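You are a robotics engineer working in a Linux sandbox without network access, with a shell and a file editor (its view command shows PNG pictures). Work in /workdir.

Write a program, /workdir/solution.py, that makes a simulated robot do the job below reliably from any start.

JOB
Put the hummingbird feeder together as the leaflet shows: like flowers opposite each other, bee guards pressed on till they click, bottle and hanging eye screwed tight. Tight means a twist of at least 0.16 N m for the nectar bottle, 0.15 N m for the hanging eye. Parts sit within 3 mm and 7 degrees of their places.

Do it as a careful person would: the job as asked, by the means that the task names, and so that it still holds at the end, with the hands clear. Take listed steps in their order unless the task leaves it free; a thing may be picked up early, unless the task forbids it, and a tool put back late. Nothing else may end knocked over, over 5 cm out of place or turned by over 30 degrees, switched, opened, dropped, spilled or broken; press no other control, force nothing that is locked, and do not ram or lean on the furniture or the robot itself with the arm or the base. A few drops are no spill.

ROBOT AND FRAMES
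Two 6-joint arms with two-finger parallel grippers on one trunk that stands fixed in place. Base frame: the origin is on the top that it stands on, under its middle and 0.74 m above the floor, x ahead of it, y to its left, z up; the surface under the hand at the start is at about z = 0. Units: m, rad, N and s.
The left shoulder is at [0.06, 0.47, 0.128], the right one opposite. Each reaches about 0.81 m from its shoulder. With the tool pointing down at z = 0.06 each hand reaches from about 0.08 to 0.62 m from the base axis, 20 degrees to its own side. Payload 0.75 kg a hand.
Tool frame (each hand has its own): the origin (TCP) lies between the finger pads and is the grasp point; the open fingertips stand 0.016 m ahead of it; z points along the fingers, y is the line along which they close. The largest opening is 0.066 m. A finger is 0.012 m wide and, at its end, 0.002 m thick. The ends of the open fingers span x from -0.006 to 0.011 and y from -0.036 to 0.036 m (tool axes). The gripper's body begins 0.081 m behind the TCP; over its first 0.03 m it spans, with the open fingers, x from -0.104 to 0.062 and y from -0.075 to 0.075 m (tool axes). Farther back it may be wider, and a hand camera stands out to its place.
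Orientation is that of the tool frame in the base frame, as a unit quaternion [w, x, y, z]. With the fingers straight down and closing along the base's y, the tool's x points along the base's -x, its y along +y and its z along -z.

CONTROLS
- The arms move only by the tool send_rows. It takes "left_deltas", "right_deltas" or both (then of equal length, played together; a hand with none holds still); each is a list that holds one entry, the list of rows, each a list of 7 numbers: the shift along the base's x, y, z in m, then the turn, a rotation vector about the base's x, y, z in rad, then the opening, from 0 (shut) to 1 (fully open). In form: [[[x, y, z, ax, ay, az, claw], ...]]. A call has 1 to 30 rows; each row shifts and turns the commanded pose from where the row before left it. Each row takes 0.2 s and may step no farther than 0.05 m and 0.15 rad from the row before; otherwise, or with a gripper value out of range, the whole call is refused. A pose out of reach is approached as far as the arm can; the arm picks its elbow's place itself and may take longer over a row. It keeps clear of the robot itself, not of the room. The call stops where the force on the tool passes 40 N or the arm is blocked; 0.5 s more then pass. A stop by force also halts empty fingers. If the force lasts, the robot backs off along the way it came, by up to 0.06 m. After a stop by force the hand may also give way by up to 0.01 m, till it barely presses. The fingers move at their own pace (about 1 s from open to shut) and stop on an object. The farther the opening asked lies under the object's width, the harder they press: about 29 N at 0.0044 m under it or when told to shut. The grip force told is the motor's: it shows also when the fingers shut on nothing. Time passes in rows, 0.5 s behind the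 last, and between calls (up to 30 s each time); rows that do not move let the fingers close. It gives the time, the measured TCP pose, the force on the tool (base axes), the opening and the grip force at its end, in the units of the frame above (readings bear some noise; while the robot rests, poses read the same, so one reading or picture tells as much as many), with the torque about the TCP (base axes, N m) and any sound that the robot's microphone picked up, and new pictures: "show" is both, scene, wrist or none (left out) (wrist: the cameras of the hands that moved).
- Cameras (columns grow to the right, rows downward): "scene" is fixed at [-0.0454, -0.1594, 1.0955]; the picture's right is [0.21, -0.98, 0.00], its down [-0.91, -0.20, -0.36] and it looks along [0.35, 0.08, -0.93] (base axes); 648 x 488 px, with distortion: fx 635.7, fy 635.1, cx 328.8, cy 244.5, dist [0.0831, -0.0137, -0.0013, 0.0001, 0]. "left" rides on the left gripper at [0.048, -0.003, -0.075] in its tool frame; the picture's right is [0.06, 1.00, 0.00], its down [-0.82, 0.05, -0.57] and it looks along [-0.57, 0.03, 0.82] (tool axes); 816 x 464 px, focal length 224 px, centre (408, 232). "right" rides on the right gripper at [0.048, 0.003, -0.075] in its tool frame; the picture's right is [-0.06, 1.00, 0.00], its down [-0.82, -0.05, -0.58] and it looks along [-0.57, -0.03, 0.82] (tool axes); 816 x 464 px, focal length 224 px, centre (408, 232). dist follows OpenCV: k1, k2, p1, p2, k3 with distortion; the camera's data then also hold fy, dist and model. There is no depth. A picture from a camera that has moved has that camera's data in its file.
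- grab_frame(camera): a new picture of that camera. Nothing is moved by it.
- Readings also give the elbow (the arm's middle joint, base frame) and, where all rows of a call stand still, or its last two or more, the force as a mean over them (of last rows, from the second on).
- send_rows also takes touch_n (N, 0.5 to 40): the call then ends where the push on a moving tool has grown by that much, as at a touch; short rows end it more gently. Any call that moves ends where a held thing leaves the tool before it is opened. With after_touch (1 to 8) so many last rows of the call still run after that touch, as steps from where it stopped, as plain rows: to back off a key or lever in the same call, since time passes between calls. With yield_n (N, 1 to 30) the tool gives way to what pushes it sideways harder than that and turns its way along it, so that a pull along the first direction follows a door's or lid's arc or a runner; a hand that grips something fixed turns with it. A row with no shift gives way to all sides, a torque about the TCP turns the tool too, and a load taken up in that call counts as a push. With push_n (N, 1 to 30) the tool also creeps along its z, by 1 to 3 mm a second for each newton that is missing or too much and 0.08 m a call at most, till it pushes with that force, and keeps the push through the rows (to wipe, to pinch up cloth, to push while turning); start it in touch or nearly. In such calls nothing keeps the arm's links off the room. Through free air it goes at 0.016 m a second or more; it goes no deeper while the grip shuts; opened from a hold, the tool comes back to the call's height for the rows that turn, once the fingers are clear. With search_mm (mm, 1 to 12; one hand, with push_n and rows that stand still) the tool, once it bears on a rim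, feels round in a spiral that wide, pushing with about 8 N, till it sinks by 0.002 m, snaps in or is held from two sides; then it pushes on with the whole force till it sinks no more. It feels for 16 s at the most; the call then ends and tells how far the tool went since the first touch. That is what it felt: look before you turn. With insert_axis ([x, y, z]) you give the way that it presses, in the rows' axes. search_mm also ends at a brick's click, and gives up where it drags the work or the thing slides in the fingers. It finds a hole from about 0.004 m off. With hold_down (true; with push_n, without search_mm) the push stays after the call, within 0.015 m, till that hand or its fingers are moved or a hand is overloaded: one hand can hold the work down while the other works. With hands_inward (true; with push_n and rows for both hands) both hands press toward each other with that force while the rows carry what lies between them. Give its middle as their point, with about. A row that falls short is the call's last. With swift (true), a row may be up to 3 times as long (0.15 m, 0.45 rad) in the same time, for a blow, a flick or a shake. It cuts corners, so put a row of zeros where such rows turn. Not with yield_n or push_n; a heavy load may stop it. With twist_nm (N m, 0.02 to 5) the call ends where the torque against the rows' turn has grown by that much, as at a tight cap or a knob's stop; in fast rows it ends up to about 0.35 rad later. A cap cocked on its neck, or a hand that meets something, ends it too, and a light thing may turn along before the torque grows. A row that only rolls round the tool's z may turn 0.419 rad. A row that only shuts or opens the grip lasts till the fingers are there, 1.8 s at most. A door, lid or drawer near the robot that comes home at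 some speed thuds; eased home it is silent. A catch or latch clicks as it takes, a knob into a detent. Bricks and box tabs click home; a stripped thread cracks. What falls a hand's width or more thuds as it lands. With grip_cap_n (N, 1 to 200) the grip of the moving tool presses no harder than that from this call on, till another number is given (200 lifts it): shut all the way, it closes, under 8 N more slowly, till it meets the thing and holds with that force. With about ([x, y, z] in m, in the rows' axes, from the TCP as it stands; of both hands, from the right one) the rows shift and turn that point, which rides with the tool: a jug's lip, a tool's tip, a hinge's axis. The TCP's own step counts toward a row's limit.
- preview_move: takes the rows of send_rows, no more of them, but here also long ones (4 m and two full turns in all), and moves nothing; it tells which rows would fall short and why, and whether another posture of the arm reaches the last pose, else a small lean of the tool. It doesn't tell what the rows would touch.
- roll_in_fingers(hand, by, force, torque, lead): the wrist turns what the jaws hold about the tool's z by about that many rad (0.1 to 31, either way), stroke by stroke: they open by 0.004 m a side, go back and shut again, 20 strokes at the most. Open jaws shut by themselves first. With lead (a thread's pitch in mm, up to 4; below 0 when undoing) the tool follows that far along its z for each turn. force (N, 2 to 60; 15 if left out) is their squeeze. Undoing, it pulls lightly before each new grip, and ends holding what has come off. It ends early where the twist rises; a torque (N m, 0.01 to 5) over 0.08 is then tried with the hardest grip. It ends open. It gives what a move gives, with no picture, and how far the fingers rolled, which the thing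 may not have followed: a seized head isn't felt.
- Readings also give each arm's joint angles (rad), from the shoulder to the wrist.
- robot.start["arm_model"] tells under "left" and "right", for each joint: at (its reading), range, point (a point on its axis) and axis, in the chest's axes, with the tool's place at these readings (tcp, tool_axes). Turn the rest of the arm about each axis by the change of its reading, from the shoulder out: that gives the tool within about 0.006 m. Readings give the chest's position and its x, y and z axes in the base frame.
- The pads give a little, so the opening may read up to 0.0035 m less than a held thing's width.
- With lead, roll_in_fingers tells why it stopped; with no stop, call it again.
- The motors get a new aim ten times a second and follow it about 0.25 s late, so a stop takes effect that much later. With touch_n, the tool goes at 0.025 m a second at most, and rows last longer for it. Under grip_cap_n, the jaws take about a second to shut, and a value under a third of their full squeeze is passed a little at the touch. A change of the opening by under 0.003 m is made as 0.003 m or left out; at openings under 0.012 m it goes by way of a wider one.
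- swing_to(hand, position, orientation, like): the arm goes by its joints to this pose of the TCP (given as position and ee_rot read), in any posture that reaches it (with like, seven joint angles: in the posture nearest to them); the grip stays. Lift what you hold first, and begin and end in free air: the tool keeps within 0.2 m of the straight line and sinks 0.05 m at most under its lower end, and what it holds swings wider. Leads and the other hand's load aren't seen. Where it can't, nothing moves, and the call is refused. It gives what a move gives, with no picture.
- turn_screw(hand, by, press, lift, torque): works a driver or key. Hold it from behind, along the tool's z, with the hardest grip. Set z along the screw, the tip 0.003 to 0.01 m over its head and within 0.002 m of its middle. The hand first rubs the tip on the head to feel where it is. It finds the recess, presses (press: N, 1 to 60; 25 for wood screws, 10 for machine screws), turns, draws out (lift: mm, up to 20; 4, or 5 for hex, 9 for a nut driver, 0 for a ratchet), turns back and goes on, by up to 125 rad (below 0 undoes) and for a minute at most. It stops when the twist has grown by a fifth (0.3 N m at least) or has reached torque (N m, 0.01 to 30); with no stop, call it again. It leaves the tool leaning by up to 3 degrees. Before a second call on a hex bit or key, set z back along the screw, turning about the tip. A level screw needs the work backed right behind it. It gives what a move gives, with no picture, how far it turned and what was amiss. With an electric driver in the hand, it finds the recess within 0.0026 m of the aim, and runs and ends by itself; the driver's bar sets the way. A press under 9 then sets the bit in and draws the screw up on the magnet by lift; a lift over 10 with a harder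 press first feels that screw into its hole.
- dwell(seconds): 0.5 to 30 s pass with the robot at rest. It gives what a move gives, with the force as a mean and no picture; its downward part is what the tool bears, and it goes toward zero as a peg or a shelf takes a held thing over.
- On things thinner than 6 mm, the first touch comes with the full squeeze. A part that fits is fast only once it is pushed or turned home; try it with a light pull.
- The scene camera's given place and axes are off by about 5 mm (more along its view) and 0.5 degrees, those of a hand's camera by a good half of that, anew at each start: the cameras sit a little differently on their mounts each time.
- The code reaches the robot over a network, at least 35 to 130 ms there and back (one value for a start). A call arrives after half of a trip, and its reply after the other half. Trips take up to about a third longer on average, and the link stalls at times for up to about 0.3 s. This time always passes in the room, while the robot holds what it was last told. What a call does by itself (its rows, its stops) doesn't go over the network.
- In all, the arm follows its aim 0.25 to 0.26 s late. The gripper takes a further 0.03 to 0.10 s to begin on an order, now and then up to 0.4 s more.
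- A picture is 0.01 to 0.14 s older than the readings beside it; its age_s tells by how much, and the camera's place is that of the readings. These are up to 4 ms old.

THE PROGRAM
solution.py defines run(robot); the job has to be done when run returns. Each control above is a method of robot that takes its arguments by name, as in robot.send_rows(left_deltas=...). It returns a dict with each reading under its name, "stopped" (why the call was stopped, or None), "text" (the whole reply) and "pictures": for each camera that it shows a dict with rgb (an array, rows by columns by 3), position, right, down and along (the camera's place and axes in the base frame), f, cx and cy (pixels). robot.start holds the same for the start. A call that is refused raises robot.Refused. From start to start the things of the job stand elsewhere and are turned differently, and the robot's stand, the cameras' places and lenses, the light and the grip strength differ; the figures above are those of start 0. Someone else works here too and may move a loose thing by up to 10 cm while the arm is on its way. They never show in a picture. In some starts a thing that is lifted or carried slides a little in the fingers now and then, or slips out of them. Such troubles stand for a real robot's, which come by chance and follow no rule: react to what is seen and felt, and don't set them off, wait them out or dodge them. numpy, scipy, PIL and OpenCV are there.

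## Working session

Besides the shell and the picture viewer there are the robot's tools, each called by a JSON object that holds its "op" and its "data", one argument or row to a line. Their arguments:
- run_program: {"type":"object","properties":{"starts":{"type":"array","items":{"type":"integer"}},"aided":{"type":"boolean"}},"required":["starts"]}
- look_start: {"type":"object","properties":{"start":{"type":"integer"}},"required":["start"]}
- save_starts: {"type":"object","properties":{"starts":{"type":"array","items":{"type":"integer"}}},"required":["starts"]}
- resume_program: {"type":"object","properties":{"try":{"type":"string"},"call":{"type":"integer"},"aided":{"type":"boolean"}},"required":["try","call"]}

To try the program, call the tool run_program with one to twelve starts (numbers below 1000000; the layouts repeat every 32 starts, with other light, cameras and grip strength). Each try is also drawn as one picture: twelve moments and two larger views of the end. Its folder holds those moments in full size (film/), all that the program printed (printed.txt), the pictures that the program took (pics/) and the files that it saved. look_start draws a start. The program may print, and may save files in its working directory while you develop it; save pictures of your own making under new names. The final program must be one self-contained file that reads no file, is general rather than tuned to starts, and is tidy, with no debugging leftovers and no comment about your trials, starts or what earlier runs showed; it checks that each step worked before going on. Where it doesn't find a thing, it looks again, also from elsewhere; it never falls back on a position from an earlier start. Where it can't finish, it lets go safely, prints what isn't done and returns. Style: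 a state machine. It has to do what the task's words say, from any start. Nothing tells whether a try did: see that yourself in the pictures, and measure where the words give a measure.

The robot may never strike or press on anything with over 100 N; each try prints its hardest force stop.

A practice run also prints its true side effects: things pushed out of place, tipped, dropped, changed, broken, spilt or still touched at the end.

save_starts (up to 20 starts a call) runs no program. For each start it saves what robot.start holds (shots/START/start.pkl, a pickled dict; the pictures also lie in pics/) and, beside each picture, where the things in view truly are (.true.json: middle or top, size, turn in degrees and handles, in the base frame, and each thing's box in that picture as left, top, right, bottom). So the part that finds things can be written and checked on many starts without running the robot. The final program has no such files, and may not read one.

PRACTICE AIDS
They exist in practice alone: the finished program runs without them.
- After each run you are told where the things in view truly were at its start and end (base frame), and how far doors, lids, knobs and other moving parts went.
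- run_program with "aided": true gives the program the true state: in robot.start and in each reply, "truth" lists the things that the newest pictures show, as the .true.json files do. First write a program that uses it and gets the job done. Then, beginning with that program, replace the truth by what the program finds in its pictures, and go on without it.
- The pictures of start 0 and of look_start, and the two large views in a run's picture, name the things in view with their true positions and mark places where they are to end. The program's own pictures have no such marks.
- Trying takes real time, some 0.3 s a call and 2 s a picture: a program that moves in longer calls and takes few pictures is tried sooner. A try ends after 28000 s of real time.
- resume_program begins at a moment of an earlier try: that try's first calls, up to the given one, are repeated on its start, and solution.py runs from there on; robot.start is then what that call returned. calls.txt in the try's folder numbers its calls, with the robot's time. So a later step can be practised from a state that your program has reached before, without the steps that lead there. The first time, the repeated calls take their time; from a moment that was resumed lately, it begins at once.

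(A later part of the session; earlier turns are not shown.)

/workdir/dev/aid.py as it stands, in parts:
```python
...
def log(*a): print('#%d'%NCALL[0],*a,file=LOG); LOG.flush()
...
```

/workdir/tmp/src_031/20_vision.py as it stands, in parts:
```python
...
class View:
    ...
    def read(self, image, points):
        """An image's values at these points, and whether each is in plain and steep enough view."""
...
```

{"op": "run_program", "data": {
  "starts": [148,149,150,151,152,154,155,156,157,158,164,167],
  "aided": true
}}

```text
start 148: the program ran to its end; ended at 1033 s after 659 calls; force stops 0; side effects: none; picture: runs/031_start148/film.png
truly, at the start (base frame, m): feeder base middle [0.233, 0.064, 0.028], turned -157.0 degrees; perch ring middle [0.294, 0.333, 0.006], turned -99.0 degrees; white flower middle [0.402, 0.048, 0.006], turned 180.0 degrees; pink flower middle [0.293, -0.245, 0.006], turned -6.0 degrees; white flower middle [0.185, -0.086, 0.006], turned -45.0 degrees; pink flower middle [0.374, -0.266, 0.006], turned -179.0 degrees; ant moat middle [0.581, -0.286, 0.009], turned 122.0 degrees; bee guard middle [0.246, -0.305, 0.007], turned -169.0 degrees; bee guard middle [0.305, -0.307, 0.007], turned -167.0 degrees; bee guard middle [0.079, -0.174, 0.007], turned 72.0 degrees; nectar bottle middle [0.314, -0.21, 0.029], turned -124.0 degrees; hanging eye middle [0.399, 0.126, 0.008], turned 23.0 degrees; bottle holder middle [0.435, -0.14, 0.009], turned -90.0 degrees; leaflet middle [0.606, -0.004, 0.133], turned -86.0 degrees
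truly, at the end (base frame, m): feeder base middle [0.462, -0.416, 0.028], turned 170.0 degrees; perch ring middle [0.461, -0.417, 0.018], turned 126.0 degrees; white flower middle [0.431, -0.374, 0.04], turned -122.0 degrees; pink flower middle [0.506, -0.386, 0.04], turned -54.0 degrees; white flower middle [0.492, -0.459, 0.04], turned 144.0 degrees; pink flower middle [0.419, -0.448, 0.04], turned -91.0 degrees; ant moat middle [0.462, -0.417, 0.165], turned 57.0 degrees; bee guard middle [0.492, -0.459, 0.054], turned 92.0 degrees; bee guard middle [0.431, -0.373, 0.054], turned -57.0 degrees; bee guard middle [0.419, -0.447, 0.054], turned -68.0 degrees; bee guard middle [0.505, -0.386, 0.054], turned -54.0 degrees; nectar bottle middle [0.462, -0.416, 0.105], turned 85.0 degrees; hanging eye middle [0.462, -0.416, 0.19], turned 140.0 degrees; bottle holder middle [0.435, -0.14, 0.009], turned -90.0 degrees
MOAT: the bottle is not where it was
The feeder is put together.

start 149: the program ran to its end; ended at 951 s after 591 calls; force stops 0; side effects: none; picture: runs/031_start149/film.png
truly, at the start (base frame, m): feeder base middle [0.32, -0.05, 0.028], turned -90.0 degrees; perch ring middle [0.297, 0.197, 0.006], turned 72.0 degrees; white flower middle [0.382, -0.493, 0.006], turned 73.0 degrees; pink flower middle [0.447, 0.031, 0.006], turned -9.0 degrees; white flower middle [0.553, -0.373, 0.006], turned -91.0 degrees; pink flower middle [0.366, -0.383, 0.006], turned -41.0 degrees; ant moat middle [0.221, -0.313, 0.009], turned 175.0 degrees; bee guard middle [0.139, -0.121, 0.007], turned -156.0 degrees; bee guard middle [0.186, -0.142, 0.007], turned 176.0 degrees; bee guard middle [0.506, -0.352, 0.007], turned 162.0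 degrees; bee guard middle [0.428, -0.357, 0.007], turned 30.0 degrees; nectar bottle middle [0.332, -0.325, 0.029], turned -112.0 degrees; hanging eye middle [0.327, -0.163, 0.008], turned 8.0 degrees; bottle holder middle [0.436, -0.24, 0.009], turned -90.0 degrees
truly, at the end (base frame, m): feeder base middle [0.322, -0.111, 0.028], turned -113.0 degrees; perch ring middle [0.322, -0.112, 0.018], turned 66.0 degrees; white flower middle [0.372, -0.092, 0.04], turned 5.0 degrees; pink flower middle [0.343, -0.16, 0.04], turned 23.0 degrees; white flower middle [0.272, -0.131, 0.04], turned 163.0 degrees; pink flower middle [0.302, -0.062, 0.04], turned 160.0 degrees; ant moat middle [0.323, -0.112, 0.165], turned -70.0 degrees; bee guard middle [0.303, -0.062, 0.054], turned -46.0 degrees; bee guard middle [0.371, -0.092, 0.054], turned -159.0 degrees; bee guard middle [0.273, -0.131, 0.054], turned -37.0 degrees; bee guard middle [0.342, -0.161, 0.054], turned -22.0 degrees; nectar bottle middle [0.322, -0.111, 0.105], turned 93.0 degrees; hanging eye middle [0.322, -0.111, 0.19], turned 177.0 degrees; bottle holder middle [0.436, -0.24, 0.009], turned -90.0 degrees
The feeder is put together.

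start 150: the program ran to its end; ended at 924 s after 589 calls; force stops 0; side effects: none; picture: runs/031_start150/film.png
truly, at the start (base frame, m): feeder base middle [0.315, 0.018, 0.028], turned -89.0 degrees; perch ring middle [0.285, 0.28, 0.006], turned 141.0 degrees; white flower middle [0.449, -0.316, 0.006], turned 173.0 degrees; pink flower middle [0.455, 0.002, 0.006], turned 162.0 degrees; white flower middle [0.269, -0.324, 0.006], turned -121.0 degrees; pink flower middle [0.176, -0.202, 0.006], turned 161.0 degrees; ant moat middle [0.407, -0.452, 0.009], turned -117.0 degrees; bee guard middle [0.139, -0.1, 0.007], turned 51.0 degrees; bee guard middle [0.477, -0.075, 0.007], turned -146.0 degrees; bee guard middle [0.374, -0.37, 0.007], turned 28.0 degrees; bee guard middle [0.188, -0.304, 0.007], turned 161.0 degrees; nectar bottle middle [0.349, -0.189, 0.029], turned 112.0 degrees; hanging eye middle [0.192, 0.1, 0.008], turned -86.0 degrees; bottle holder middle [0.435, -0.19, 0.009], turned -90.0 degrees; leaflet middle [0.625, 0.031, 0.133], turned -88.0 degrees
truly, at the end (base frame, m): feeder base middle [0.172, -0.062, 0.028], turned -130.0 degrees; perch ring middle [0.172, -0.062, 0.018], turned 5.0 degrees; white flower middle [0.177, -0.115, 0.04], turned -30.0 degrees; pink flower middle [0.119, -0.066, 0.04], turned 89.0 degrees; white flower middle [0.168, -0.01, 0.04], turned -65.0 degrees; pink flower middle [0.225, -0.057, 0.04], turned 59.0 degrees; ant moat middle [0.172, -0.062, 0.165], turned 55.0 degrees; bee guard middle [0.225, -0.057, 0.054], turned 56.0 degrees; bee guard middle [0.119, -0.066, 0.054], turned -173.0 degrees; bee guard middle [0.167, -0.009, 0.054], turned 123.0 degrees; bee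 guard middle [0.176, -0.115, 0.054], turned 32.0 degrees; nectar bottle middle [0.172, -0.062, 0.105], turned -8.0 degrees; hanging eye middle [0.172, -0.062, 0.19], turned 165.0 degrees; bottle holder middle [0.435, -0.19, 0.009], turned -90.0 degrees
The feeder is put together.

start 151: the program ran to its end; ended at 1100 s after 672 calls; force stops 0; side effects: none; picture: runs/031_start151/film.png
truly, at the start (base frame, m): feeder base middle [0.221, 0.075, 0.028], turned -9.0 degrees; perch ring middle [0.332, 0.349, 0.006], turned 91.0 degrees; white flower middle [0.228, -0.192, 0.006], turned 156.0 degrees; pink flower middle [0.353, -0.146, 0.006], turned 38.0 degrees; white flower middle [0.439, 0.004, 0.006], turned 151.0 degrees; pink flower middle [0.401, 0.188, 0.006], turned 102.0 degrees; ant moat middle [0.343, -0.304, 0.009], turned -127.0 degrees; bee guard middle [0.179, -0.31, 0.007], turned 127.0 degrees; bee guard middle [0.289, -0.145, 0.007], turned -156.0 degrees; bee guard middle [0.175, -0.118, 0.007], turned -31.0 degrees; bee guard middle [0.302, -0.04, 0.007], turned -97.0 degrees; nectar bottle middle [0.375, -0.415, 0.029], turned 18.0 degrees; hanging eye middle [0.359, -0.011, 0.008], turned -82.0 degrees; bottle holder middle [0.435, -0.14, 0.009], turned -90.0 degrees; leaflet middle [0.616, -0.065, 0.133], turned -96.0 degrees
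truly, at the end (base frame, m): feeder base middle [0.173, -0.059, 0.028], turned -19.0 degrees; perch ring middle [0.172, -0.059, 0.018], turned -17.0 degrees; white flower middle [0.148, -0.011, 0.04], turned 172.0 degrees; pink flower middle [0.22, -0.037, 0.04], turned -93.0 degrees; white flower middle [0.196, -0.108, 0.04], turned -114.0 degrees; pink flower middle [0.125, -0.083, 0.04], turned 17.0 degrees; ant moat middle [0.173, -0.06, 0.165], turned 86.0 degrees; bee guard middle [0.196, -0.107, 0.054], turned 3.0 degrees; bee guard middle [0.22, -0.036, 0.054], turned -132.0 degrees; bee guard middle [0.125, -0.083, 0.054], turned 173.0 degrees; bee guard middle [0.149, -0.012, 0.054], turned 1.0 degrees; nectar bottle middle [0.173, -0.059, 0.105], turned 125.0 degrees; hanging eye middle [0.173, -0.059, 0.19], turned 23.0 degrees; bottle holder middle [0.435, -0.14, 0.009], turned -90.0 degrees
BOTTLE: the right arm was stopped: stopped in row 5 (right hand): the held thing left the tool; the commanded pose is now the measured one
The feeder is put together.

start 152: the program ran to its end; ended at 1036 s after 622 calls; force stops 1, the hardest at 40 N; side effects: none; picture: runs/031_start152/film.png
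truly, at the start (base frame, m): feeder base middle [0.213, 0.041, 0.028], turned -138.0 degrees; perch ring middle [0.313, 0.42, 0.006], turned -120.0 degrees; white flower middle [0.328, -0.219, 0.006], turned -48.0 degrees; pink flower middle [0.373, 0.156, 0.006], turned -95.0 degrees; white flower middle [0.197, -0.176, 0.006], turned -100.0 degrees; pink flower middle [0.154, -0.292, 0.006], turned 49.0 degrees; ant moat middle [0.586, -0.295, 0.009], turned -125.0 degrees; bee guard middle [0.111, -0.225, 0.007], turned -155.0 degrees; bee guard middle [0.26, -0.216, 0.007], turned 32.0 degrees; bee guard middle [0.389, -0.209, 0.007], turned -142.0 degrees; bee guard middle [0.314, -0.299, 0.007], turned 179.0 degrees; nectar bottle middle [0.433, -0.032, 0.029], turned 22.0 degrees; hanging eye middle [0.441, 0.115, 0.008], turned 68.0 degrees; bottle holder middle [0.435, -0.14, 0.009], turned -90.0 degrees; leaflet middle [0.625, 0.058, 0.133], turned -89.0 degrees
truly, at the end (base frame, m): feeder base middle [0.191, -0.055, 0.028], turned -164.0 degrees; perch ring middle [0.19, -0.055, 0.018], turned 63.0 degrees; white flower middle [0.237, -0.08, 0.04], turned -114.0 degrees; pink flower middle [0.165, -0.102, 0.04], turned -140.0 degrees; white flower middle [0.145, -0.03, 0.04], turned -52.0 degrees; pink flower middle [0.216, -0.007, 0.04], turned 48.0 degrees; ant moat middle [0.191, -0.055, 0.165], turned -89.0 degrees; bee guard middle [0.216, -0.008, 0.054], turned -167.0 degrees; bee guard middle [0.237, -0.08, 0.054], turned 35.0 degrees; bee guard middle [0.165, -0.101, 0.054], turned 123.0 degrees; bee guard middle [0.144, -0.029, 0.054], turned -11.0 degrees; nectar bottle middle [0.191, -0.055, 0.105], turned -8.0 degrees; hanging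 eye middle [0.191, -0.055, 0.19], turned 2.0 degrees; bottle holder middle [0.435, -0.14, 0.009], turned -90.0 degrees
FLOWERS: the white flower is not where it was
The feeder is put together.

start 154: the program ran to its end; ended at 1078 s after 662 calls; force stops 0; side effects: none; picture: runs/031_start154/film.png
truly, at the start (base frame, m): feeder base middle [0.295, 0.018, 0.028], turned 1.0 degrees; perch ring middle [0.305, 0.282, 0.006], turned 102.0 degrees; white flower middle [0.293, -0.354, 0.006], turned -112.0 degrees; pink flower middle [0.149, -0.115, 0.006], turned -85.0 degrees; white flower middle [0.414, -0.477, 0.006], turned -143.0 degrees; pink flower middle [0.273, -0.279, 0.006], turned -97.0 degrees; ant moat middle [0.537, -0.287, 0.009], turned 19.0 degrees; bee guard middle [0.162, -0.246, 0.007], turned 43.0 degrees; bee guard middle [0.415, -0.391, 0.007], turned 176.0 degrees; bee guard middle [0.375, -0.263, 0.007], turned 69.0 degrees; bee guard middle [0.454, -0.124, 0.007], turned -179.0 degrees; nectar bottle middle [0.277, -0.165, 0.029], turned 6.0 degrees; hanging eye middle [0.469, -0.002, 0.008], turned -13.0 degrees; leaflet middle [0.629, -0.013, 0.133], turned -89.0 degrees; bottle holder middle [0.435, -0.19, 0.009], turned -90.0 degrees
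truly, at the end (base frame, m): feeder base middle [0.294, -0.116, 0.028], turned -44.0 degrees; perch ring middle [0.295, -0.116, 0.018], turned -43.0 degrees; white flower middle [0.294, -0.064, 0.04], turned -38.0 degrees; pink flower middle [0.242, -0.117, 0.04], turned 23.0 degrees; white flower middle [0.297, -0.169, 0.04], turned 38.0 degrees; pink flower middle [0.347, -0.114, 0.04], turned 128.0 degrees; ant moat middle [0.294, -0.116, 0.165], turned -4.0 degrees; bee guard middle [0.347, -0.115, 0.054], turned -76.0 degrees; bee guard middle [0.293, -0.063, 0.054], turned -92.0 degrees; bee guard middle [0.296, -0.169, 0.054], turned -21.0 degrees; bee guard middle [0.241, -0.117, 0.054], turned 72.0 degrees; nectar bottle middle [0.294, -0.116, 0.105], turned -19.0 degrees; hanging eye middle [0.294, -0.116, 0.19], turned -23.0 degrees; bottle holder middle [0.435, -0.19, 0.009], turned -90.0 degrees
The feeder is put together.

start 155: the program ran to its end; ended at 1142 s after 642 calls; force stops 0; side effects: none; picture: runs/031_start155/film.png
truly, at the start (base frame, m): feeder base middle [0.208, -0.082, 0.028], turned 160.0 degrees; perch ring middle [0.237, 0.299, 0.006], turned -19.0 degrees; white flower middle [0.119, -0.289, 0.006], turned -14.0 degrees; pink flower middle [0.215, -0.248, 0.006], turned 56.0 degrees; white flower middle [0.243, -0.379, 0.006], turned 35.0 degrees; pink flower middle [0.357, 0.055, 0.006], turned 64.0 degrees; ant moat middle [0.473, -0.277, 0.009], turned 88.0 degrees; bee guard middle [0.357, -0.329, 0.007], turned 25.0 degrees; bee guard middle [0.426, -0.046, 0.007], turned -156.0 degrees; bee guard middle [0.301, -0.35, 0.007], turned -127.0 degrees; bee guard middle [0.325, -0.237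, 0.007], turned 53.0 degrees; nectar bottle middle [0.464, -0.089, 0.029], turned 64.0 degrees; hanging eye middle [0.439, 0.056, 0.008], turned -71.0 degrees; bottle holder middle [0.435, -0.19, 0.009], turned -90.0 degrees
truly, at the end (base frame, m): feeder base middle [0.207, -0.082, 0.028], turned 142.0 degrees; perch ring middle [0.208, -0.083, 0.018], turned 96.0 degrees; white flower middle [0.26, -0.077, 0.04], turned -80.0 degrees; pink flower middle [0.202, -0.03, 0.04], turned 7.0 degrees; white flower middle [0.154, -0.088, 0.04], turned -157.0 degrees; pink flower middle [0.214, -0.134, 0.04], turned 80.0 degrees; ant moat middle [0.208, -0.082, 0.165], turned -84.0 degrees; bee guard middle [0.201, -0.029, 0.054], turned 122.0 degrees; bee guard middle [0.154, -0.088, 0.054], turned 135.0 degrees; bee guard middle [0.213, -0.134, 0.054], turned 150.0 degrees; bee guard middle [0.26, -0.076, 0.054], turned 65.0 degrees; nectar bottle middle [0.207, -0.082, 0.105], turned -112.0 degrees; hanging eye middle [0.207, -0.082, 0.19], turned 5.0 degrees; bottle holder middle [0.435, -0.19, 0.009], turned -90.0 degrees
GUARDS: no loose bee guard is to be seen
The feeder is put together.

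start 156: the program ran to its end; ended at 1044 s after 673 calls; force stops 1, the hardest at 40 N; side effects: none; picture: runs/031_start156/film.png
truly, at the start (base frame, m): feeder base middle [0.285, -0.037, 0.028], turned -75.0 degrees; perch ring middle [0.288, 0.302, 0.006], turned -119.0 degrees; white flower middle [0.279, -0.171, 0.006], turned 62.0 degrees; pink flower middle [0.094, -0.238, 0.006], turned 85.0 degrees; white flower middle [0.172, -0.27, 0.006], turned -61.0 degrees; pink flower middle [0.117, -0.024, 0.006], turned -135.0 degrees; ant moat middle [0.35, -0.448, 0.009], turned 28.0 degrees; bee guard middle [0.285, -0.246, 0.007], turned 133.0 degrees; bee guard middle [0.205, -0.216, 0.007], turned 154.0 degrees; bee guard middle [0.026, -0.244, 0.007], turned 122.0 degrees; bee guard middle [0.413, -0.352, 0.007], turned -2.0 degrees; nectar bottle middle [0.513, -0.407, 0.029], turned -137.0 degrees; hanging eye middle [0.427, 0.028, 0.008], turned -33.0 degrees; bottle holder middle [0.385, -0.24, 0.009], turned -90.0 degrees
truly, at the end (base frame, m): feeder base middle [0.274, -0.094, 0.028], turned -97.0 degrees; perch ring middle [0.273, -0.094, 0.018], turned 85.0 degrees; white flower middle [0.232, -0.126, 0.04], turned 83.0 degrees; pink flower middle [0.307, -0.136, 0.04], turned -38.0 degrees; white flower middle [0.315, -0.062, 0.04], turned -92.0 degrees; pink flower middle [0.24, -0.053, 0.04], turned -136.0 degrees; ant moat middle [0.275, -0.094, 0.165], turned -65.0 degrees; bee guard middle [0.241, -0.052, 0.054], turned -105.0 degrees; bee guard middle [0.306, -0.136, 0.054], turned 104.0 degrees; bee guard middle [0.316, -0.062, 0.054], turned 50.0 degrees; bee guard middle [0.232, -0.126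, 0.054], turned 169.0 degrees; nectar bottle middle [0.274, -0.094, 0.105], turned -18.0 degrees; hanging eye middle [0.274, -0.094, 0.19], turned -180.0 degrees; bottle holder middle [0.385, -0.24, 0.009], turned -90.0 degrees
BOTTLE: the fingers do not hold the bottle rightly
RECOVER: the left arm was stopped: stopped in row 1 (right hand): the held thing left the tool; the commanded pose is now the measured one
The feeder is put together.

start 157: the program ran to its end; ended at 1020 s after 622 calls; force stops 1, the hardest at 40 N; side effects: none; picture: runs/031_start157/film.png
truly, at the start (base frame, m): feeder base middle [0.336, -0.014, 0.028], turned -85.0 degrees; perch ring middle [0.386, 0.304, 0.006], turned 13.0 degrees; white flower middle [0.306, -0.176, 0.006], turned -90.0 degrees; pink flower middle [0.201, -0.159, 0.006], turned 145.0 degrees; white flower middle [0.246, -0.328, 0.006], turned -147.0 degrees; pink flower middle [0.471, -0.011, 0.006], turned -170.0 degrees; ant moat middle [0.106, -0.067, 0.009], turned 84.0 degrees; bee guard middle [0.33, -0.241, 0.007], turned -14.0 degrees; bee guard middle [0.409, -0.31, 0.007], turned 126.0 degrees; bee guard middle [0.397, -0.361, 0.007], turned -6.0 degrees; bee guard middle [0.318, -0.439, 0.007], turned -64.0 degrees; nectar bottle middle [0.253, -0.417, 0.029], turned -171.0 degrees; hanging eye middle [0.332, 0.128, 0.008], turned 49.0 degrees; bottle holder middle [0.435, -0.19, 0.009], turned -90.0 degrees; leaflet middle [0.635, 0.001, 0.133], turned -89.0 degrees
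truly, at the end (base frame, m): feeder base middle [0.293, -0.108, 0.028], turned -97.0 degrees; perch ring middle [0.292, -0.108, 0.018], turned -7.0 degrees; white flower middle [0.252, -0.141, 0.04], turned -45.0 degrees; pink flower middle [0.259, -0.067, 0.04], turned -179.0 degrees; white flower middle [0.333, -0.075, 0.04], turned 165.0 degrees; pink flower middle [0.326, -0.151, 0.04], turned -72.0 degrees; ant moat middle [0.294, -0.109, 0.165], turned -87.0 degrees; bee guard middle [0.335, -0.076, 0.054], turned 33.0 degrees; bee guard middle [0.251, -0.141, 0.054], turned -85.0 degrees; bee guard middle [0.325, -0.15, 0.054], turned -57.0 degrees; bee guard middle [0.26, -0.066, 0.054], turned 139.0 degrees; nectar bottle middle [0.293, -0.108, 0.105], turned 17.0 degrees; hanging eye middle [0.293, -0.108, 0.19], turned -178.0 degrees; bottle holder middle [0.435, -0.19, 0.009], turned -90.0 degrees
The feeder is put together.

start 158: the program ran to its end; ended at 1882 s after 1080 calls; force stops 0; side effects: none; picture: runs/031_start158/film.png
truly, at the start (base frame, m): feeder base middle [0.199, 0.072, 0.028], turned -101.0 degrees; perch ring middle [0.379, 0.37, 0.006], turned -93.0 degrees; white flower middle [0.228, -0.1, 0.006], turned 53.0 degrees; pink flower middle [0.346, 0.104, 0.006], turned -19.0 degrees; white flower middle [0.206, -0.299, 0.006], turned 123.0 degrees; pink flower middle [0.276, -0.286, 0.006], turned 157.0 degrees; ant moat middle [0.278, -0.202, 0.009], turned 30.0 degrees; bee guard middle [0.503, -0.324, 0.007], turned -177.0 degrees; bee guard middle [0.332, -0.263, 0.007], turned -90.0 degrees; bee guard middle [0.357, 0.007, 0.007], turned -151.0 degrees; bee guard middle [0.456, -0.298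, 0.007], turned -97.0 degrees; nectar bottle middle [0.466, -0.068, 0.029], turned 66.0 degrees; hanging eye middle [0.157, -0.112, 0.008], turned 131.0 degrees; bottle holder middle [0.435, -0.19, 0.009], turned -90.0 degrees; leaflet middle [0.622, -0.038, 0.133], turned -90.0 degrees
truly, at the end (base frame, m): feeder base middle [0.191, -0.049, 0.028], turned -123.0 degrees; perch ring middle [0.192, -0.05, 0.018], turned 147.0 degrees; white flower middle [0.202, -0.101, 0.04], turned -172.0 degrees; pink flower middle [0.243, -0.039, 0.04], turned -106.0 degrees; white flower middle [0.179, 0.002, 0.04], turned -169.0 degrees; pink flower middle [0.14, -0.062, 0.04], turned -85.0 degrees; ant moat middle [0.192, -0.049, 0.165], turned -132.0 degrees; bee guard middle [0.243, -0.038, 0.054], turned -172.0 degrees; bee guard middle [0.18, 0.002, 0.054], turned 16.0 degrees; bee guard middle [0.14, -0.061, 0.054], turned 119.0 degrees; bee guard middle [0.203, -0.101, 0.054], turned 168.0 degrees; nectar bottle middle [0.191, -0.049, 0.105], turned -140.0 degrees; hanging eye middle [0.191, -0.049, 0.19], turned -179.0 degrees; bottle holder middle [0.435, -0.19, 0.009], turned -90.0 degrees
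FLOWERS: the pink flower is not where it was
GUARDS: the bee guard does not sit on its place
GUARDS: a bee guard has not clicked
GUARDS: a bee guard has not clicked
GUARDS: the bee guard has to be put on anew
GUARDS: the bee guard does not sit on its place
GUARDS: a bee guard has not clicked
GUARDS: a bee guard has not clicked
GUARDS: the bee guard has to be put on anew
The feeder is put together.

start 164: the program ran to its end; ended at 974 s after 609 calls; force stops 1, the hardest at 40 N; side effects: none; picture: runs/031_start164/film.png
truly, at the start (base frame, m): feeder base middle [0.228, -0.002, 0.028], turned 73.0 degrees; perch ring middle [0.238, 0.302, 0.006], turned 68.0 degrees; white flower middle [0.195, -0.173, 0.006], turned -153.0 degrees; pink flower middle [0.62, -0.305, 0.006], turned -9.0 degrees; white flower middle [0.376, -0.049, 0.006], turned -47.0 degrees; pink flower middle [0.403, 0.108, 0.006], turned 132.0 degrees; ant moat middle [0.356, -0.301, 0.009], turned -92.0 degrees; bee guard middle [0.351, -0.121, 0.007], turned -126.0 degrees; bee guard middle [0.436, -0.11, 0.007], turned 51.0 degrees; bee guard middle [0.238, -0.355, 0.007], turned -25.0 degrees; bee guard middle [0.34, -0.36, 0.007], turned 44.0 degrees; nectar bottle middle [0.094, -0.215, 0.029], turned 86.0 degrees; hanging eye middle [0.286, -0.195, 0.008], turned -51.0 degrees; bottle holder middle [0.435, -0.19, 0.009], turned -90.0 degrees
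truly, at the end (base frame, m): feeder base middle [0.48, -0.411, 0.028], turned 33.0 degrees; perch ring middle [0.48, -0.411, 0.018], turned -146.0 degrees; white flower middle [0.532, -0.421, 0.04], turned 44.0 degrees; pink flower middle [0.49, -0.359, 0.04], turned 172.0 degrees; white flower middle [0.429, -0.401, 0.04], turned -39.0 degrees; pink flower middle [0.468, -0.462, 0.04], turned 121.0 degrees; ant moat middle [0.479, -0.411, 0.165], turned 25.0 degrees; bee guard middle [0.469, -0.463, 0.054], turned 140.0 degrees; bee guard middle [0.428, -0.4, 0.054], turned 69.0 degrees; bee guard middle [0.532, -0.422, 0.054], turned -70.0 degrees; bee guard middle [0.49, -0.359, 0.054], turned 78.0 degrees; nectar bottle middle [0.48, -0.411, 0.105], turned -67.0 degrees; hanging eye middle [0.48, -0.411, 0.19], turned 119.0 degrees; bottle holder middle [0.435, -0.19, 0.009], turned -90.0 degrees
The feeder is put together.

start 167: the program ran to its end; ended at 1002 s after 580 calls; force stops 1, the hardest at 40 N; side effects: none; picture: runs/031_start167/film.png
truly, at the start (base frame, m): feeder base middle [0.187, -0.019, 0.028], turned 73.0 degrees; perch ring middle [0.194, 0.284, 0.006], turned 74.0 degrees; white flower middle [0.283, -0.158, 0.006], turned -127.0 degrees; pink flower middle [0.269, -0.241, 0.006], turned -83.0 degrees; white flower middle [0.394, -0.029, 0.006], turned -22.0 degrees; pink flower middle [0.431, -0.317, 0.006], turned 166.0 degrees; ant moat middle [0.42, -0.46, 0.009], turned 129.0 degrees; bee guard middle [0.303, -0.498, 0.007], turned -87.0 degrees; bee guard middle [0.212, -0.352, 0.007], turned -72.0 degrees; bee guard middle [0.267, -0.359, 0.007], turned -130.0 degrees; bee guard middle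 [0.044, -0.129, 0.007], turned -106.0 degrees; nectar bottle middle [0.039, -0.219, 0.029], turned -170.0 degrees; hanging eye middle [0.409, 0.095, 0.008], turned 9.0 degrees; bottle holder middle [0.385, -0.24, 0.009], turned -90.0 degrees
truly, at the end (base frame, m): feeder base middle [0.205, -0.027, 0.028], turned 56.0 degrees; perch ring middle [0.205, -0.027, 0.018], turned -123.0 degrees; white flower middle [0.194, 0.024, 0.04], turned -132.0 degrees; pink flower middle [0.154, -0.038, 0.04], turned -46.0 degrees; white flower middle [0.215, -0.079, 0.04], turned -31.0 degrees; pink flower middle [0.257, -0.016, 0.04], turned 65.0 degrees; ant moat middle [0.205, -0.027, 0.165], turned -26.0 degrees; bee guard middle [0.153, -0.036, 0.054], turned 117.0 degrees; bee guard middle [0.195, 0.025, 0.054], turned -12.0 degrees; bee guard middle [0.257, -0.017, 0.054], turned -149.0 degrees; bee guard middle [0.215, -0.079, 0.054], turned 115.0 degrees; nectar bottle middle [0.205, -0.027, 0.105], turned 25.0 degrees; hanging eye middle [0.205, -0.027, 0.19], turned 5.0 degrees; bottle holder middle [0.385, -0.24, 0.009], turned -90.0 degrees
The feeder is put together.
```

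```bash
cd /workdir; cat dev/tr.sh; for r in 152 156 157 164 167; do echo == $r; grep -n -i "force on\|stopped in" runs/031_start$r/log.txt | grep -v -i "twist\|torque" | cut -c1-220 | head -3; done; grep -h "TAKE\|TROUBLE\|ON \|LUMP\|PINCH\|RESCUED\|survey" runs/031_start158/log.txt | cut -c1-200 | sed -n 8,70p
```

```text
# tr.sh run nth-trouble lines-before [filter]
grep -v "${4:-zzz}" /workdir/runs/$1/log.txt | cut -c1-165 | awk -v N=$2 -v B=$3 '{L[NR]=$0} /TROUBLE/{c++; if(c==N){for(i=NR-B;i<=NR;i++)print L[i]}}'
== 152
592:#589    ! stopped in row 1 (right hand): the force on the tool passed its limit at 40 N (the readings are from after the stop); the commanded pose is now the measured one
== 156
335:#332    ! stopped in row 1 (right hand): the held thing left the tool; the commanded pose is now the measured one
336:#332 TROUBLE the left arm was stopped: stopped in row 1 (right hand): the held thing left the tool; the commanded pose is now the measured one
572:#633    ! stopped in row 1 (right hand): the force on the tool passed its limit at 40 N (the readings are from after the stop); the commanded pose is now the measured one
== 157
581:#590    ! stopped in row 1 (right hand): the force on the tool passed its limit at 40 N (the readings are from after the stop); the commanded pose is now the measured one
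== 164
525:#573    ! stopped in row 1 (right hand): the force on the tool passed its limit at 40 N (the readings are from after the stop); the commanded pose is now the measured one
== 167
485:#545    ! stopped in row 1 (right hand): the force on the tool passed its limit at 40 N (the readings are from after the stop); the commanded pose is now the measured one
#164   ON white flower T(158 -1 z34 yaw-148 tilt0) T(188 -45 z0 yaw-101 tilt0)
#164 TAKE white flower right [  93. -211.] -> [212.  -87.7  55. ] tilts 0 0
#186   ON white flower T(218 -89 z34 yaw-145 tilt0) T(189 -45 z0 yaw-101 tilt0)
#186 TAKE pink flower right [ 273.  -289.1] -> [230.3 -18.6  55. ] tilts 0 0
#190 TROUBLE the pink flower is not where it was
#220 survey bas(186 -48) bot(462 -72 lying) ant(275 -204) pin(343 102) pin(189 -247) bee(356 3) bee(451 -305) bee(499 -329) bee(326 -267) han(341 -118)
#220 TAKE pink flower right [ 189.3 -248. ] -> [143.6 -77.6  55. ] tilts 0 0
#238   ON pink flower T(145 -74 z34 yaw-61 tilt0) T(189 -44 z0 yaw-101 tilt0)
#238 TAKE pink flower right [343.5 102.3] -> [229.5 -18.2  55. ] tilts 24 24
#263   ON pink flower T(233 -15 z34 yaw-83 tilt0) T(189 -44 z0 yaw-100 tilt0)
#263 TAKE bee guard right [ 326.3 -267.8] -> [158.1  -0.9  55. ] tilts 0 0
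#283   ON bee guard T(159 0 z48 yaw38 tilt0) T(189 -44 z0 yaw-100 tilt0)
#294 TAKE bee guard right [ 451.5 -305.3] -> [143.4 -73.6  55. ] tilts 0 0
#320 TROUBLE the bee guard does not sit on its place
#349 survey bas(188 -48) bot(465 -74 lying) ant(274 -204) bee(354 2) bee(499 -329) han(341 -117)
#357 TROUBLE a bee guard has not clicked
#387 survey bas(189 -43) bot(464 -74 lying) ant(274 -204) bee(353 3) bee(498 -329) han(340 -118)
#396 TROUBLE a bee guard has not clicked
#426 survey bas(187 -47) bot(463 -73 lying) ant(274 -204) bee(355 3) bee(499 -329) han(340 -118)
#442 LUMP yellow 8 340 [182.8 -83.2  42.1] [16. 18. 12.] ('bee g', array([159.,   0.,  54.]), 0) ('bee g', array([185., -82.,  42.]), 88)
#442 PINCH 1.7 [182.7 -83.2  35.1] 0 28.0
#451 RESCUED True bee guard
#451 TROUBLE the bee guard has to be put on anew
#481 survey bas(190 -45) bot(463 -73 lying) ant(273 -203) bee(355 4) bee(315 -320) bee(499 -329) han(340 -117)
#481 TAKE bee guard right [ 315.9 -320.1] -> [220.5 -88.5  55. ] tilts 0 0
#483 TAKE bee guard right [ 317.2 -318. ] -> [ 335.2 -286.     1.1] tilts 35 47
#502 TAKE bee guard right [ 334.1 -281. ] -> [220.5 -88.5  55. ] tilts 0 0
#526   ON bee guard T(223 -87 z48 yaw-169 tilt0) T(192 -44 z0 yaw-99 tilt0)
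#539 TAKE bee guard right [ 499.3 -329. ] -> [147.1 -75.4  55. ] tilts 0 0
#560 TROUBLE the bee guard does not sit on its place
#589 survey bas(190 -45) bot(463 -73 lying) ant(275 -204) bee(355 3) han(340 -118)
#599 TROUBLE a bee guard has not clicked
#629 survey bas(189 -45) bot(463 -73 lying) ant(275 -203) bee(354 4) han(340 -118)
#639 TROUBLE a bee guard has not clicked
#668 survey bas(189 -48) bot(463 -74 lying) ant(275 -204) bee(355 4) han(340 -118)
#684 LUMP yellow 8 321 [167.4 -67.   54.1] [16. 16. 12.] ('bee g', array([161.,  -2.,  54.]), 0) ('bee g', array([169., -66.,  53.]), 159) ('bee g', array([223., -88.,  54.]), 0)
#684 PINCH 2.2 [166.8 -66.4  45.1] 0 27.6
#693 RESCUED True bee guard
#693 TROUBLE the bee guard has to be put on anew
#723 survey bas(189 -46) bot(464 -73 lying) ant(274 -204) bee(354 4) bee(322 -321) han(340 -117)
#723 TAKE bee guard right [ 322.1 -321.1] -> [232.8 -17.   55. ] tilts 0 0
#725 TAKE bee guard right [ 321.9 -321.2] -> [ 353.1 -276.6    7.8] tilts 40 52
#745 TAKE bee guard right [ 349.2 -268.6] -> [ 350.1 -271.     1.1] tilts 37 42
#763 TAKE bee guard right [ 348.2 -269.1] -> [ 350.1 -270.5    0.5] tilts 35 51
#765 TAKE bee guard right [ 347.6 -269. ] -> [232.8 -17.   55. ] tilts 0 0
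#797   ON bee guard T(235 -13 z48 yaw-148 tilt0) T(192 -44 z0 yaw-99 tilt0)
#807 TAKE bee guard right [354.9   5. ] -> [148.2 -76.   55. ] tilts 0 0
#827   ON bee guard T(151 -76 z48 yaw143 tilt0) T(194 -44 z0 yaw-98 tilt0)
#837 TAKE bottle right [464.9 -73.2] -> [ 350. -300.    0.] tilts 5 85
#858 TAKE bottle right [ 357.  -296.9] -> [191.5 -44.3  47. ] tilts 0 0
#949   ON bottle T(193 -52 z34 yaw-120 tilt0) T(193 -52 z0 yaw-103 tilt0)
#949 TAKE ant moat right [ 274.6 -204.2] -> [192.5 -50.4 175. ] tilts 0 0
#969   ON ant moat T(194 -53 z156 yaw-114 tilt0) T(194 -52 z0 yaw-103 tilt0)
#969 TAKE hanging eye right [ 340.8 -117.2] -> [192.5 -50.4 175. ] tilts 0 0
#1010   ON hanging eye T(189 -49 z170 yaw-82 tilt0) T(189 -49 z0 yaw-111 tilt0)
#1075   ON hanging eye T(191 -49 z166 yaw-179 tilt0) T(191 -49 z0 yaw-123 tilt0)
```

```bash
cd /workdir; bash dev/tr.sh 031_start158 2 34; echo; bash dev/tr.sh 031_start158 6 28; echo; sed -n 586,596p runs/031_start152/log.txt | cut -c1-170
```

```text
#280     slipped False [0. 0. 0.] 0
#280   in [ 0.2  0.3 -5.3] [ 0.5 -0.3  5.6]
#280   let go [157.1  -0.7  51.7] [ 0.5 -0.3  5.6]
#283      fit sieve 1.00/36 [-0.6  0.3  0. ]
#283   ON bee guard T(159 0 z48 yaw38 tilt0) T(189 -44 z0 yaw-100 tilt0)
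#286      fit base 0.93/137 [ 0.2 -0.   1.4] [-0.1 -0.2 -0.3]
#286      fit sieve 1.00/36 [-0.5  0.5 -0. ]
#289     settled 3 [-0.4  0.1  0.6]
#290     bear 4 [154.7   2.8  76.9] roll -0.73 lag 0.001 [0.8 1.8 6.9] -0.04 0.0
#291     bear 10 [154.7   2.7  76.7] roll -0.73 lag 0.001 [ 0.2  1.1 11.8] -0.05 0.0
#292    ! heard: snap
#292     bear 15 [154.8   2.1  75.6] roll -0.73 lag 0.002 [ 2.6 15.7 20.2] -0.06 0.0
#293     bear 0 [154.8   1.6  75.8] roll -0.73 lag 0.000 [-0.3  2.9 -3.9] -0.07 0.0
#294 TAKE bee guard right [ 451.5 -305.3] -> [143.4 -73.6  55. ] tilts 0 0
#296      fit yellow 0.97/33 [1.4 4.1 0.1] [-0.   0.   0.1]
#296      fit sieve 1.00/36 [-0.3  0.1  0. ]
#296   seen [ 453.  -301.2] T(456 -298 z0 yaw-97 tilt0)
#298      fit yellow 0.95/43 [ 0.6 -1.   0.4] [0.  0.  0.3]
#298      fit sieve 1.00/36 [-0.1  0.1  0. ]
#298   seen [ 453.6 -302.2] T(456 -298 z0 yaw-97 tilt0)
#301     settled 3 [ 0.7 -0.2  0.9]
#305      fit sieve 0.97/36 [-0.3 -0.5  0. ]
#305   held [ 0.1 -0.5  1.2] w 0.0147 22.7 T(456 -299 z25 yaw-97 tilt0)
#307      fit sieve 1.00/36 [ 0.1 -0.   0. ]
#307      fit base 1.00/141 [-0.2 -1.8  2.4] [ 0.  -0.2 -0. ]
#307      fit spout 1.00/12 [-0.4  0.1 -0. ]
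#312     settled 5 [0.3 0.5 0.8]
#314     down 2 [  1.1   0.7 -10.4] short 0.4 14.2
#315      fit sieve 1.00/36 [0.3 0.1 0. ]
#315     slipped False [0. 0. 0.] 0
#315   in [ 1.4  1.4 -5.6] [ 0.8  5.1 14.2]
#315   let go [143.9 -73.9  51.6] [ 0.8  5.1 14.2]
#318      fit sieve 0.47/36 [3.1 4.3 0. ]
#320      fit sieve 0.39/36 [2.1 4.5 0. ]
#320 TROUBLE the bee guard does not sit on its place

#533     bear 4 [221.5 -92.4  78.1] roll 2.21 lag 0.001 [-0.4  0.4  5.5] 0.05 0.0
#534     bear 10 [221.6 -92.6  77.5] roll 2.20 lag 0.002 [-2.  -5.1  8.3] -0.04 0.0
#535     bear 15 [221.6 -92.7  77.5] roll 2.20 lag 0.002 [ 2.5  5.7 19.4] -0.02 0.0
#536     bear 20 [221.3 -92.9  77.2] roll 2.20 lag 0.004 [ 0.  -0.9 19.1] -0.01 0.0
#537    ! heard: snap
#537     bear 25 [221.1 -93.2  76.5] roll 2.20 lag 0.002 [ 5.3  8.4 28. ] -0.02 0.0
#538     bear 0 [221.6 -93.2  76.8] roll 2.21 lag 0.001 [-1.2 -1.9 -3.1] -0.04 0.0
#539 TAKE bee guard right [ 499.3 -329. ] -> [147.1 -75.4  55. ] tilts 0 0
#541      fit yellow 1.00/33 [1.3 0.9 0.2] [ 0.   0.  -0.3]
#541      fit sieve 1.00/36 [-0.3  0.1  0. ]
#541   seen [ 500.6 -328.1] T(503 -324 z0 yaw-177 tilt0)
#543      fit yellow 1.00/42 [0.3 0.  0.4] [0.  0.  0.1]
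#543      fit sieve 1.00/36 [-0.1  0.1  0. ]
#543   seen [ 500.9 -328.1] T(503 -324 z0 yaw-177 tilt0)
#544     settled 1 [-0.4 -0.4 -0.5]
#548      fit sieve 0.97/36 [-0.1 -0.5  0. ]
#548   held [-0.2 -0.5  0.8] w 0.0147 22.8 T(504 -327 z25 yaw-177 tilt0)
#550      fit sieve 1.00/36 [-0.1 -0.1  0. ]
#550      fit base 1.00/165 [-1.2 -0.7  1.9] [-0.  -0.2 -0.1]
#550      fit spout 1.00/12 [-0.4 -0.1 -0. ]
#551     settled 1 [ 0.3  0.2 -1.2]
#554     down 3 [ 0.3  1.5 -7.9] short 0.8 10.2
#555      fit sieve 1.00/36 [ 0.1  0.1 -0. ]
#555     slipped False [0. 0. 0.] 0
#555   in [ 0.6  1.6 -5.2] [-0.6 -3.1 10.2]
#555   let go [145.9 -74.5  51.6] [-0.6 -3.1 10.2]
#558      fit sieve 0.25/36 [3.9 2.3 0. ]
#560      fit sieve 0.47/36 [4.6 1.8 0. ]
#560 TROUBLE the bee guard does not sit on its place

#583     bear 21 [189.  -55.6 205.3] roll 1.05 lag 0.030 [ 3.4  6.6 32.7] 0.34 0.0034
#584     bear 21 [189.  -55.6 205.3] roll 1.07 lag 0.029 [ 2.7  6.7 32.4] 0.33 0.0034
#585     bear 21 [189.  -55.7 205.3] roll 1.08 lag 0.027 [ 0.1  1.2 27.9] 0.35 0.0034
#586     bear 21 [189.  -55.7 205.3] roll 1.09 lag 0.027 [ 0.5  2.  28. ] 0.35 0.0034
#587     bear 21 [189.  -55.8 205.3] roll 1.10 lag 0.031 [-0.1 -1.1 24.3] 0.31 0.0034
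#588     bear 21 [188.9 -55.7 205.4] roll 1.11 lag 0.031 [ 0.  -1.4 24.5] 0.33 0.0034
#589    ! stopped in row 1 (right hand): the force on the tool passed its limit at 40 N (the readings are from after the stop); the commanded pose is now the measured one
#589     bear 25 [188.8 -55.6 205.6] roll 1.11 lag 0.002 [-0.2 -3.7  0.4] 0.03 0.0034
#590     bear 25 [188.8 -55.9 205.4] roll 1.11 lag 0.010 [ 3.3 10.5 30. ] 0.2 0.0034
#591     bear 25 [188.9 -56.  205.4] roll 1.11 lag 0.022 [ 3.   8.6 29.4] 0.27 0.0034
#592     bear 25 [188.9 -56.1 205.3] roll 1.13 lag 0.020 [ 2.9  8.6 29. ] 0.34 0.0034
```

```bash
cd /workdir; cat > tmp/st.py <<'EOF'
import glob,re,numpy as np
rows=[]
for f in sorted(glob.glob('runs/0*/log.txt')):
    run=f.split('/')[1]
    if int(run[:3])<26 or run[:3]=='030': continue
    L=open(f).read().split('\n'); kind=None; fz0=None
    nums=lambda s:[float(x) for x in re.findall(r'-?\d+\.?\d*',s)]
    T={}
    for l in open(f.replace('log','texts')):
        m=re.match(r'#(\d+) .*?\} (\[.*?\]) (\[.*?\])',l)
        if m: T[int(m[1])]=nums(m[3])
    for i,l in enumerate(L):
        if ' TAKE ' in l: kind=l.split('TAKE ')[1][:9]
        if 'fit base' in l: bz=nums(l.split('[')[1])[2]
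        if '  down ' in l: dn=l
        if re.match(r'#\d+   in ',l) and kind=='bee guard':
            v=nums(l.split(' in ')[1]); nxt=[x for x in L[i:i+12] if 'TROUBLE' in x or ' ON ' in x]
            ok=bool(nxt) and ' ON ' in nxt[0]
            n=int(nums(dn)[0]); k=int(nums(dn)[1]); f0=T.get(n-k,[0,0,0])
            rows.append((ok,np.hypot(v[0],v[1]),v[2],v[5],v[5]-f0[2],bz,k,nums(dn.split('short')[1])[0],run,n))
R=np.array([r[:8] for r in rows],float); print(len(R))
for r in rows:
    if not r[0]: print('MISS',np.round(r[1:8],1),r[8:])
G=R[R[:,0]==1]
for j,n in enumerate(['lat','depth','fz','dfz','bz','calls','short']): print(n,np.percentile(G[:,j+1],[1,10,50,75,90,95,99]).round(1))
print(sorted(np.round(G[G[:,1]>1.3][:,1:5],1).tolist()))
EOF
python3 tmp/st.py
```

```text
230
MISS [ 2.1 -3.6 17.5 10.7  2.4  4.   2.3] ('027_start10', 281)
MISS [ 2.  -5.6 14.2  8.5  2.4  2.   0.4] ('031_start158', 314)
MISS [ 1.7 -5.2 10.2  4.9  1.9  3.   0.8] ('031_start158', 554)
lat [0.1 0.2 0.6 0.9 1.3 1.6 2.2]
depth [-10.   -8.8  -6.3  -5.6  -5.2  -5.1  -3.7]
fz [ 1.2  4.3  5.6  6.3  9.7 12.6 16.9]
dfz [-3.9 -1.3  0.2  1.1  4.2  7.1 11.4]
bz [-2.4 -0.5  1.2  1.6  2.6  3.4  3.7]
calls [1.  1.  2.  2.  3.4 4.  4. ]
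short [-4.  -2.8 -0.3  0.5  0.9  0.9  2.3]
[[1.3, -7.9, 6.3, 0.7], [1.3, -5.9, 5.7, 0.8], [1.3, -5.2, 5.2, -0.6], [1.4, -9.7, 5.2, -1.0], [1.4, -8.2, 5.2, 0.2], [1.4, -6.4, 5.7, 1.1], [1.4, -5.4, 1.3, -1.1], [1.4, -5.2, 5.6, -0.4], [1.4, -5.1, 7.1, 1.9], [1.4, -4.0, 17.0, 11.5], [1.5, -5.2, 1.3, -4.0], [1.6, -7.8, 6.1, 0.0], [1.6, -5.2, 6.3, 0.8], [1.6, -4.7, 13.1, 7.8], [1.7, -9.2, 7.5, 3.3], [1.9, -6.2, 6.0, 0.4], [2.0, -5.9, 15.1, 9.0], [2.1, -3.8, 15.1, 10.0], [2.2, -7.3, 11.3, 6.1], [2.2, -3.5, 17.9, 12.8], [2.2, -3.4, 19.2, 13.9], [2.3, -3.9, 12.6, 7.2], [2.5, -7.5, 4.3, 1.0]]
```

```bash
cd /workdir; cat > tmp/st2.py <<'EOF'
import glob,re,numpy as np,collections
nums=lambda s:[float(x) for x in re.findall(r'-?\d+\.?\d*',s)]
out=collections.defaultdict(list); free=collections.defaultdict(list)
for f in sorted(glob.glob('runs/0*/log.txt')):
    run=f.split('/')[1]
    if int(run[:3]) not in (28,29,31): continue
    L=open(f).read().split('\n'); kind=None; cur={}
    for l in L:
        if ' TAKE ' in l: kind=l.split('TAKE ')[1][:4]
        m=re.match(r'#\d+\s+bear (\d+) \[.*?\] roll (\S+) lag (\S+) \[(.*?)\] (\S+)',l)
        if m and kind in('bott','hang'):
            p=int(m[1])
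            if p==9: free[kind].append((float(m[3]),float(m[5])))
            if p>9: c=cur.setdefault(p,[0,0,0,0]); c[0]=max(c[0],float(m[3])); c[1]=max(c[1],nums(m[4])[2]); c[2]+=1; c[3]=max(c[3],float(m[5]))
            if p==0 and cur: out[kind].append(cur); cur={}
for k,v in out.items():
    print(k,len(v),collections.Counter(max(c) for c in v))
    for p in (16,21,25):
        A=np.array([c[p] for c in v if p in c])
        if len(A): print(p,len(A),'lag',np.percentile(A[:,0],[0,10,50,90,100]).round(3),'fz',np.percentile(A[:,1],[0,50,90,100]).round(0),'tq',np.percentile(A[:,3],[0,10,50,100]).round(2))
    print('free',np.percentile(np.array(free[k]),[10,50,75,90],axis=0).T.round(3))
EOF
python3 tmp/st2.py
```

```text
bott 56 Counter({25: 32, 21: 14, 16: 10})
16 56 lag [0.012 0.022 0.031 0.042 0.048] fz [12. 21. 24. 29.] tq [0.24 0.29 0.36 0.53]
21 46 lag [0.014 0.022 0.033 0.041 0.048] fz [20. 26. 29. 33.] tq [0.3  0.34 0.39 0.59]
25 32 lag [0.019 0.025 0.033 0.04  0.044] fz [22. 30. 35. 36.] tq [0.32 0.34 0.39 0.66]
free [[-1.000e-03  6.000e-03  1.700e-02  2.597e+00]
 [-1.200e-01  0.000e+00  5.000e-02  8.000e-02]]
hang 52 Counter({25: 33, 21: 15, 16: 4})
16 52 lag [0.013 0.017 0.028 0.034 0.037] fz [17. 26. 30. 33.] tq [0.14 0.22 0.34 0.46]
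21 48 lag [0.011 0.025 0.032 0.038 0.042] fz [22. 30. 35. 38.] tq [0.05 0.34 0.41 0.5 ]
25 33 lag [0.019 0.028 0.033 0.037 0.041] fz [22. 32. 35. 38.] tq [0.07 0.36 0.43 0.52]
free [[-1.000e-03  5.000e-03  1.300e-02  1.264e+00]
 [-7.000e-02  2.000e-02  5.000e-02  7.000e-02]]
```

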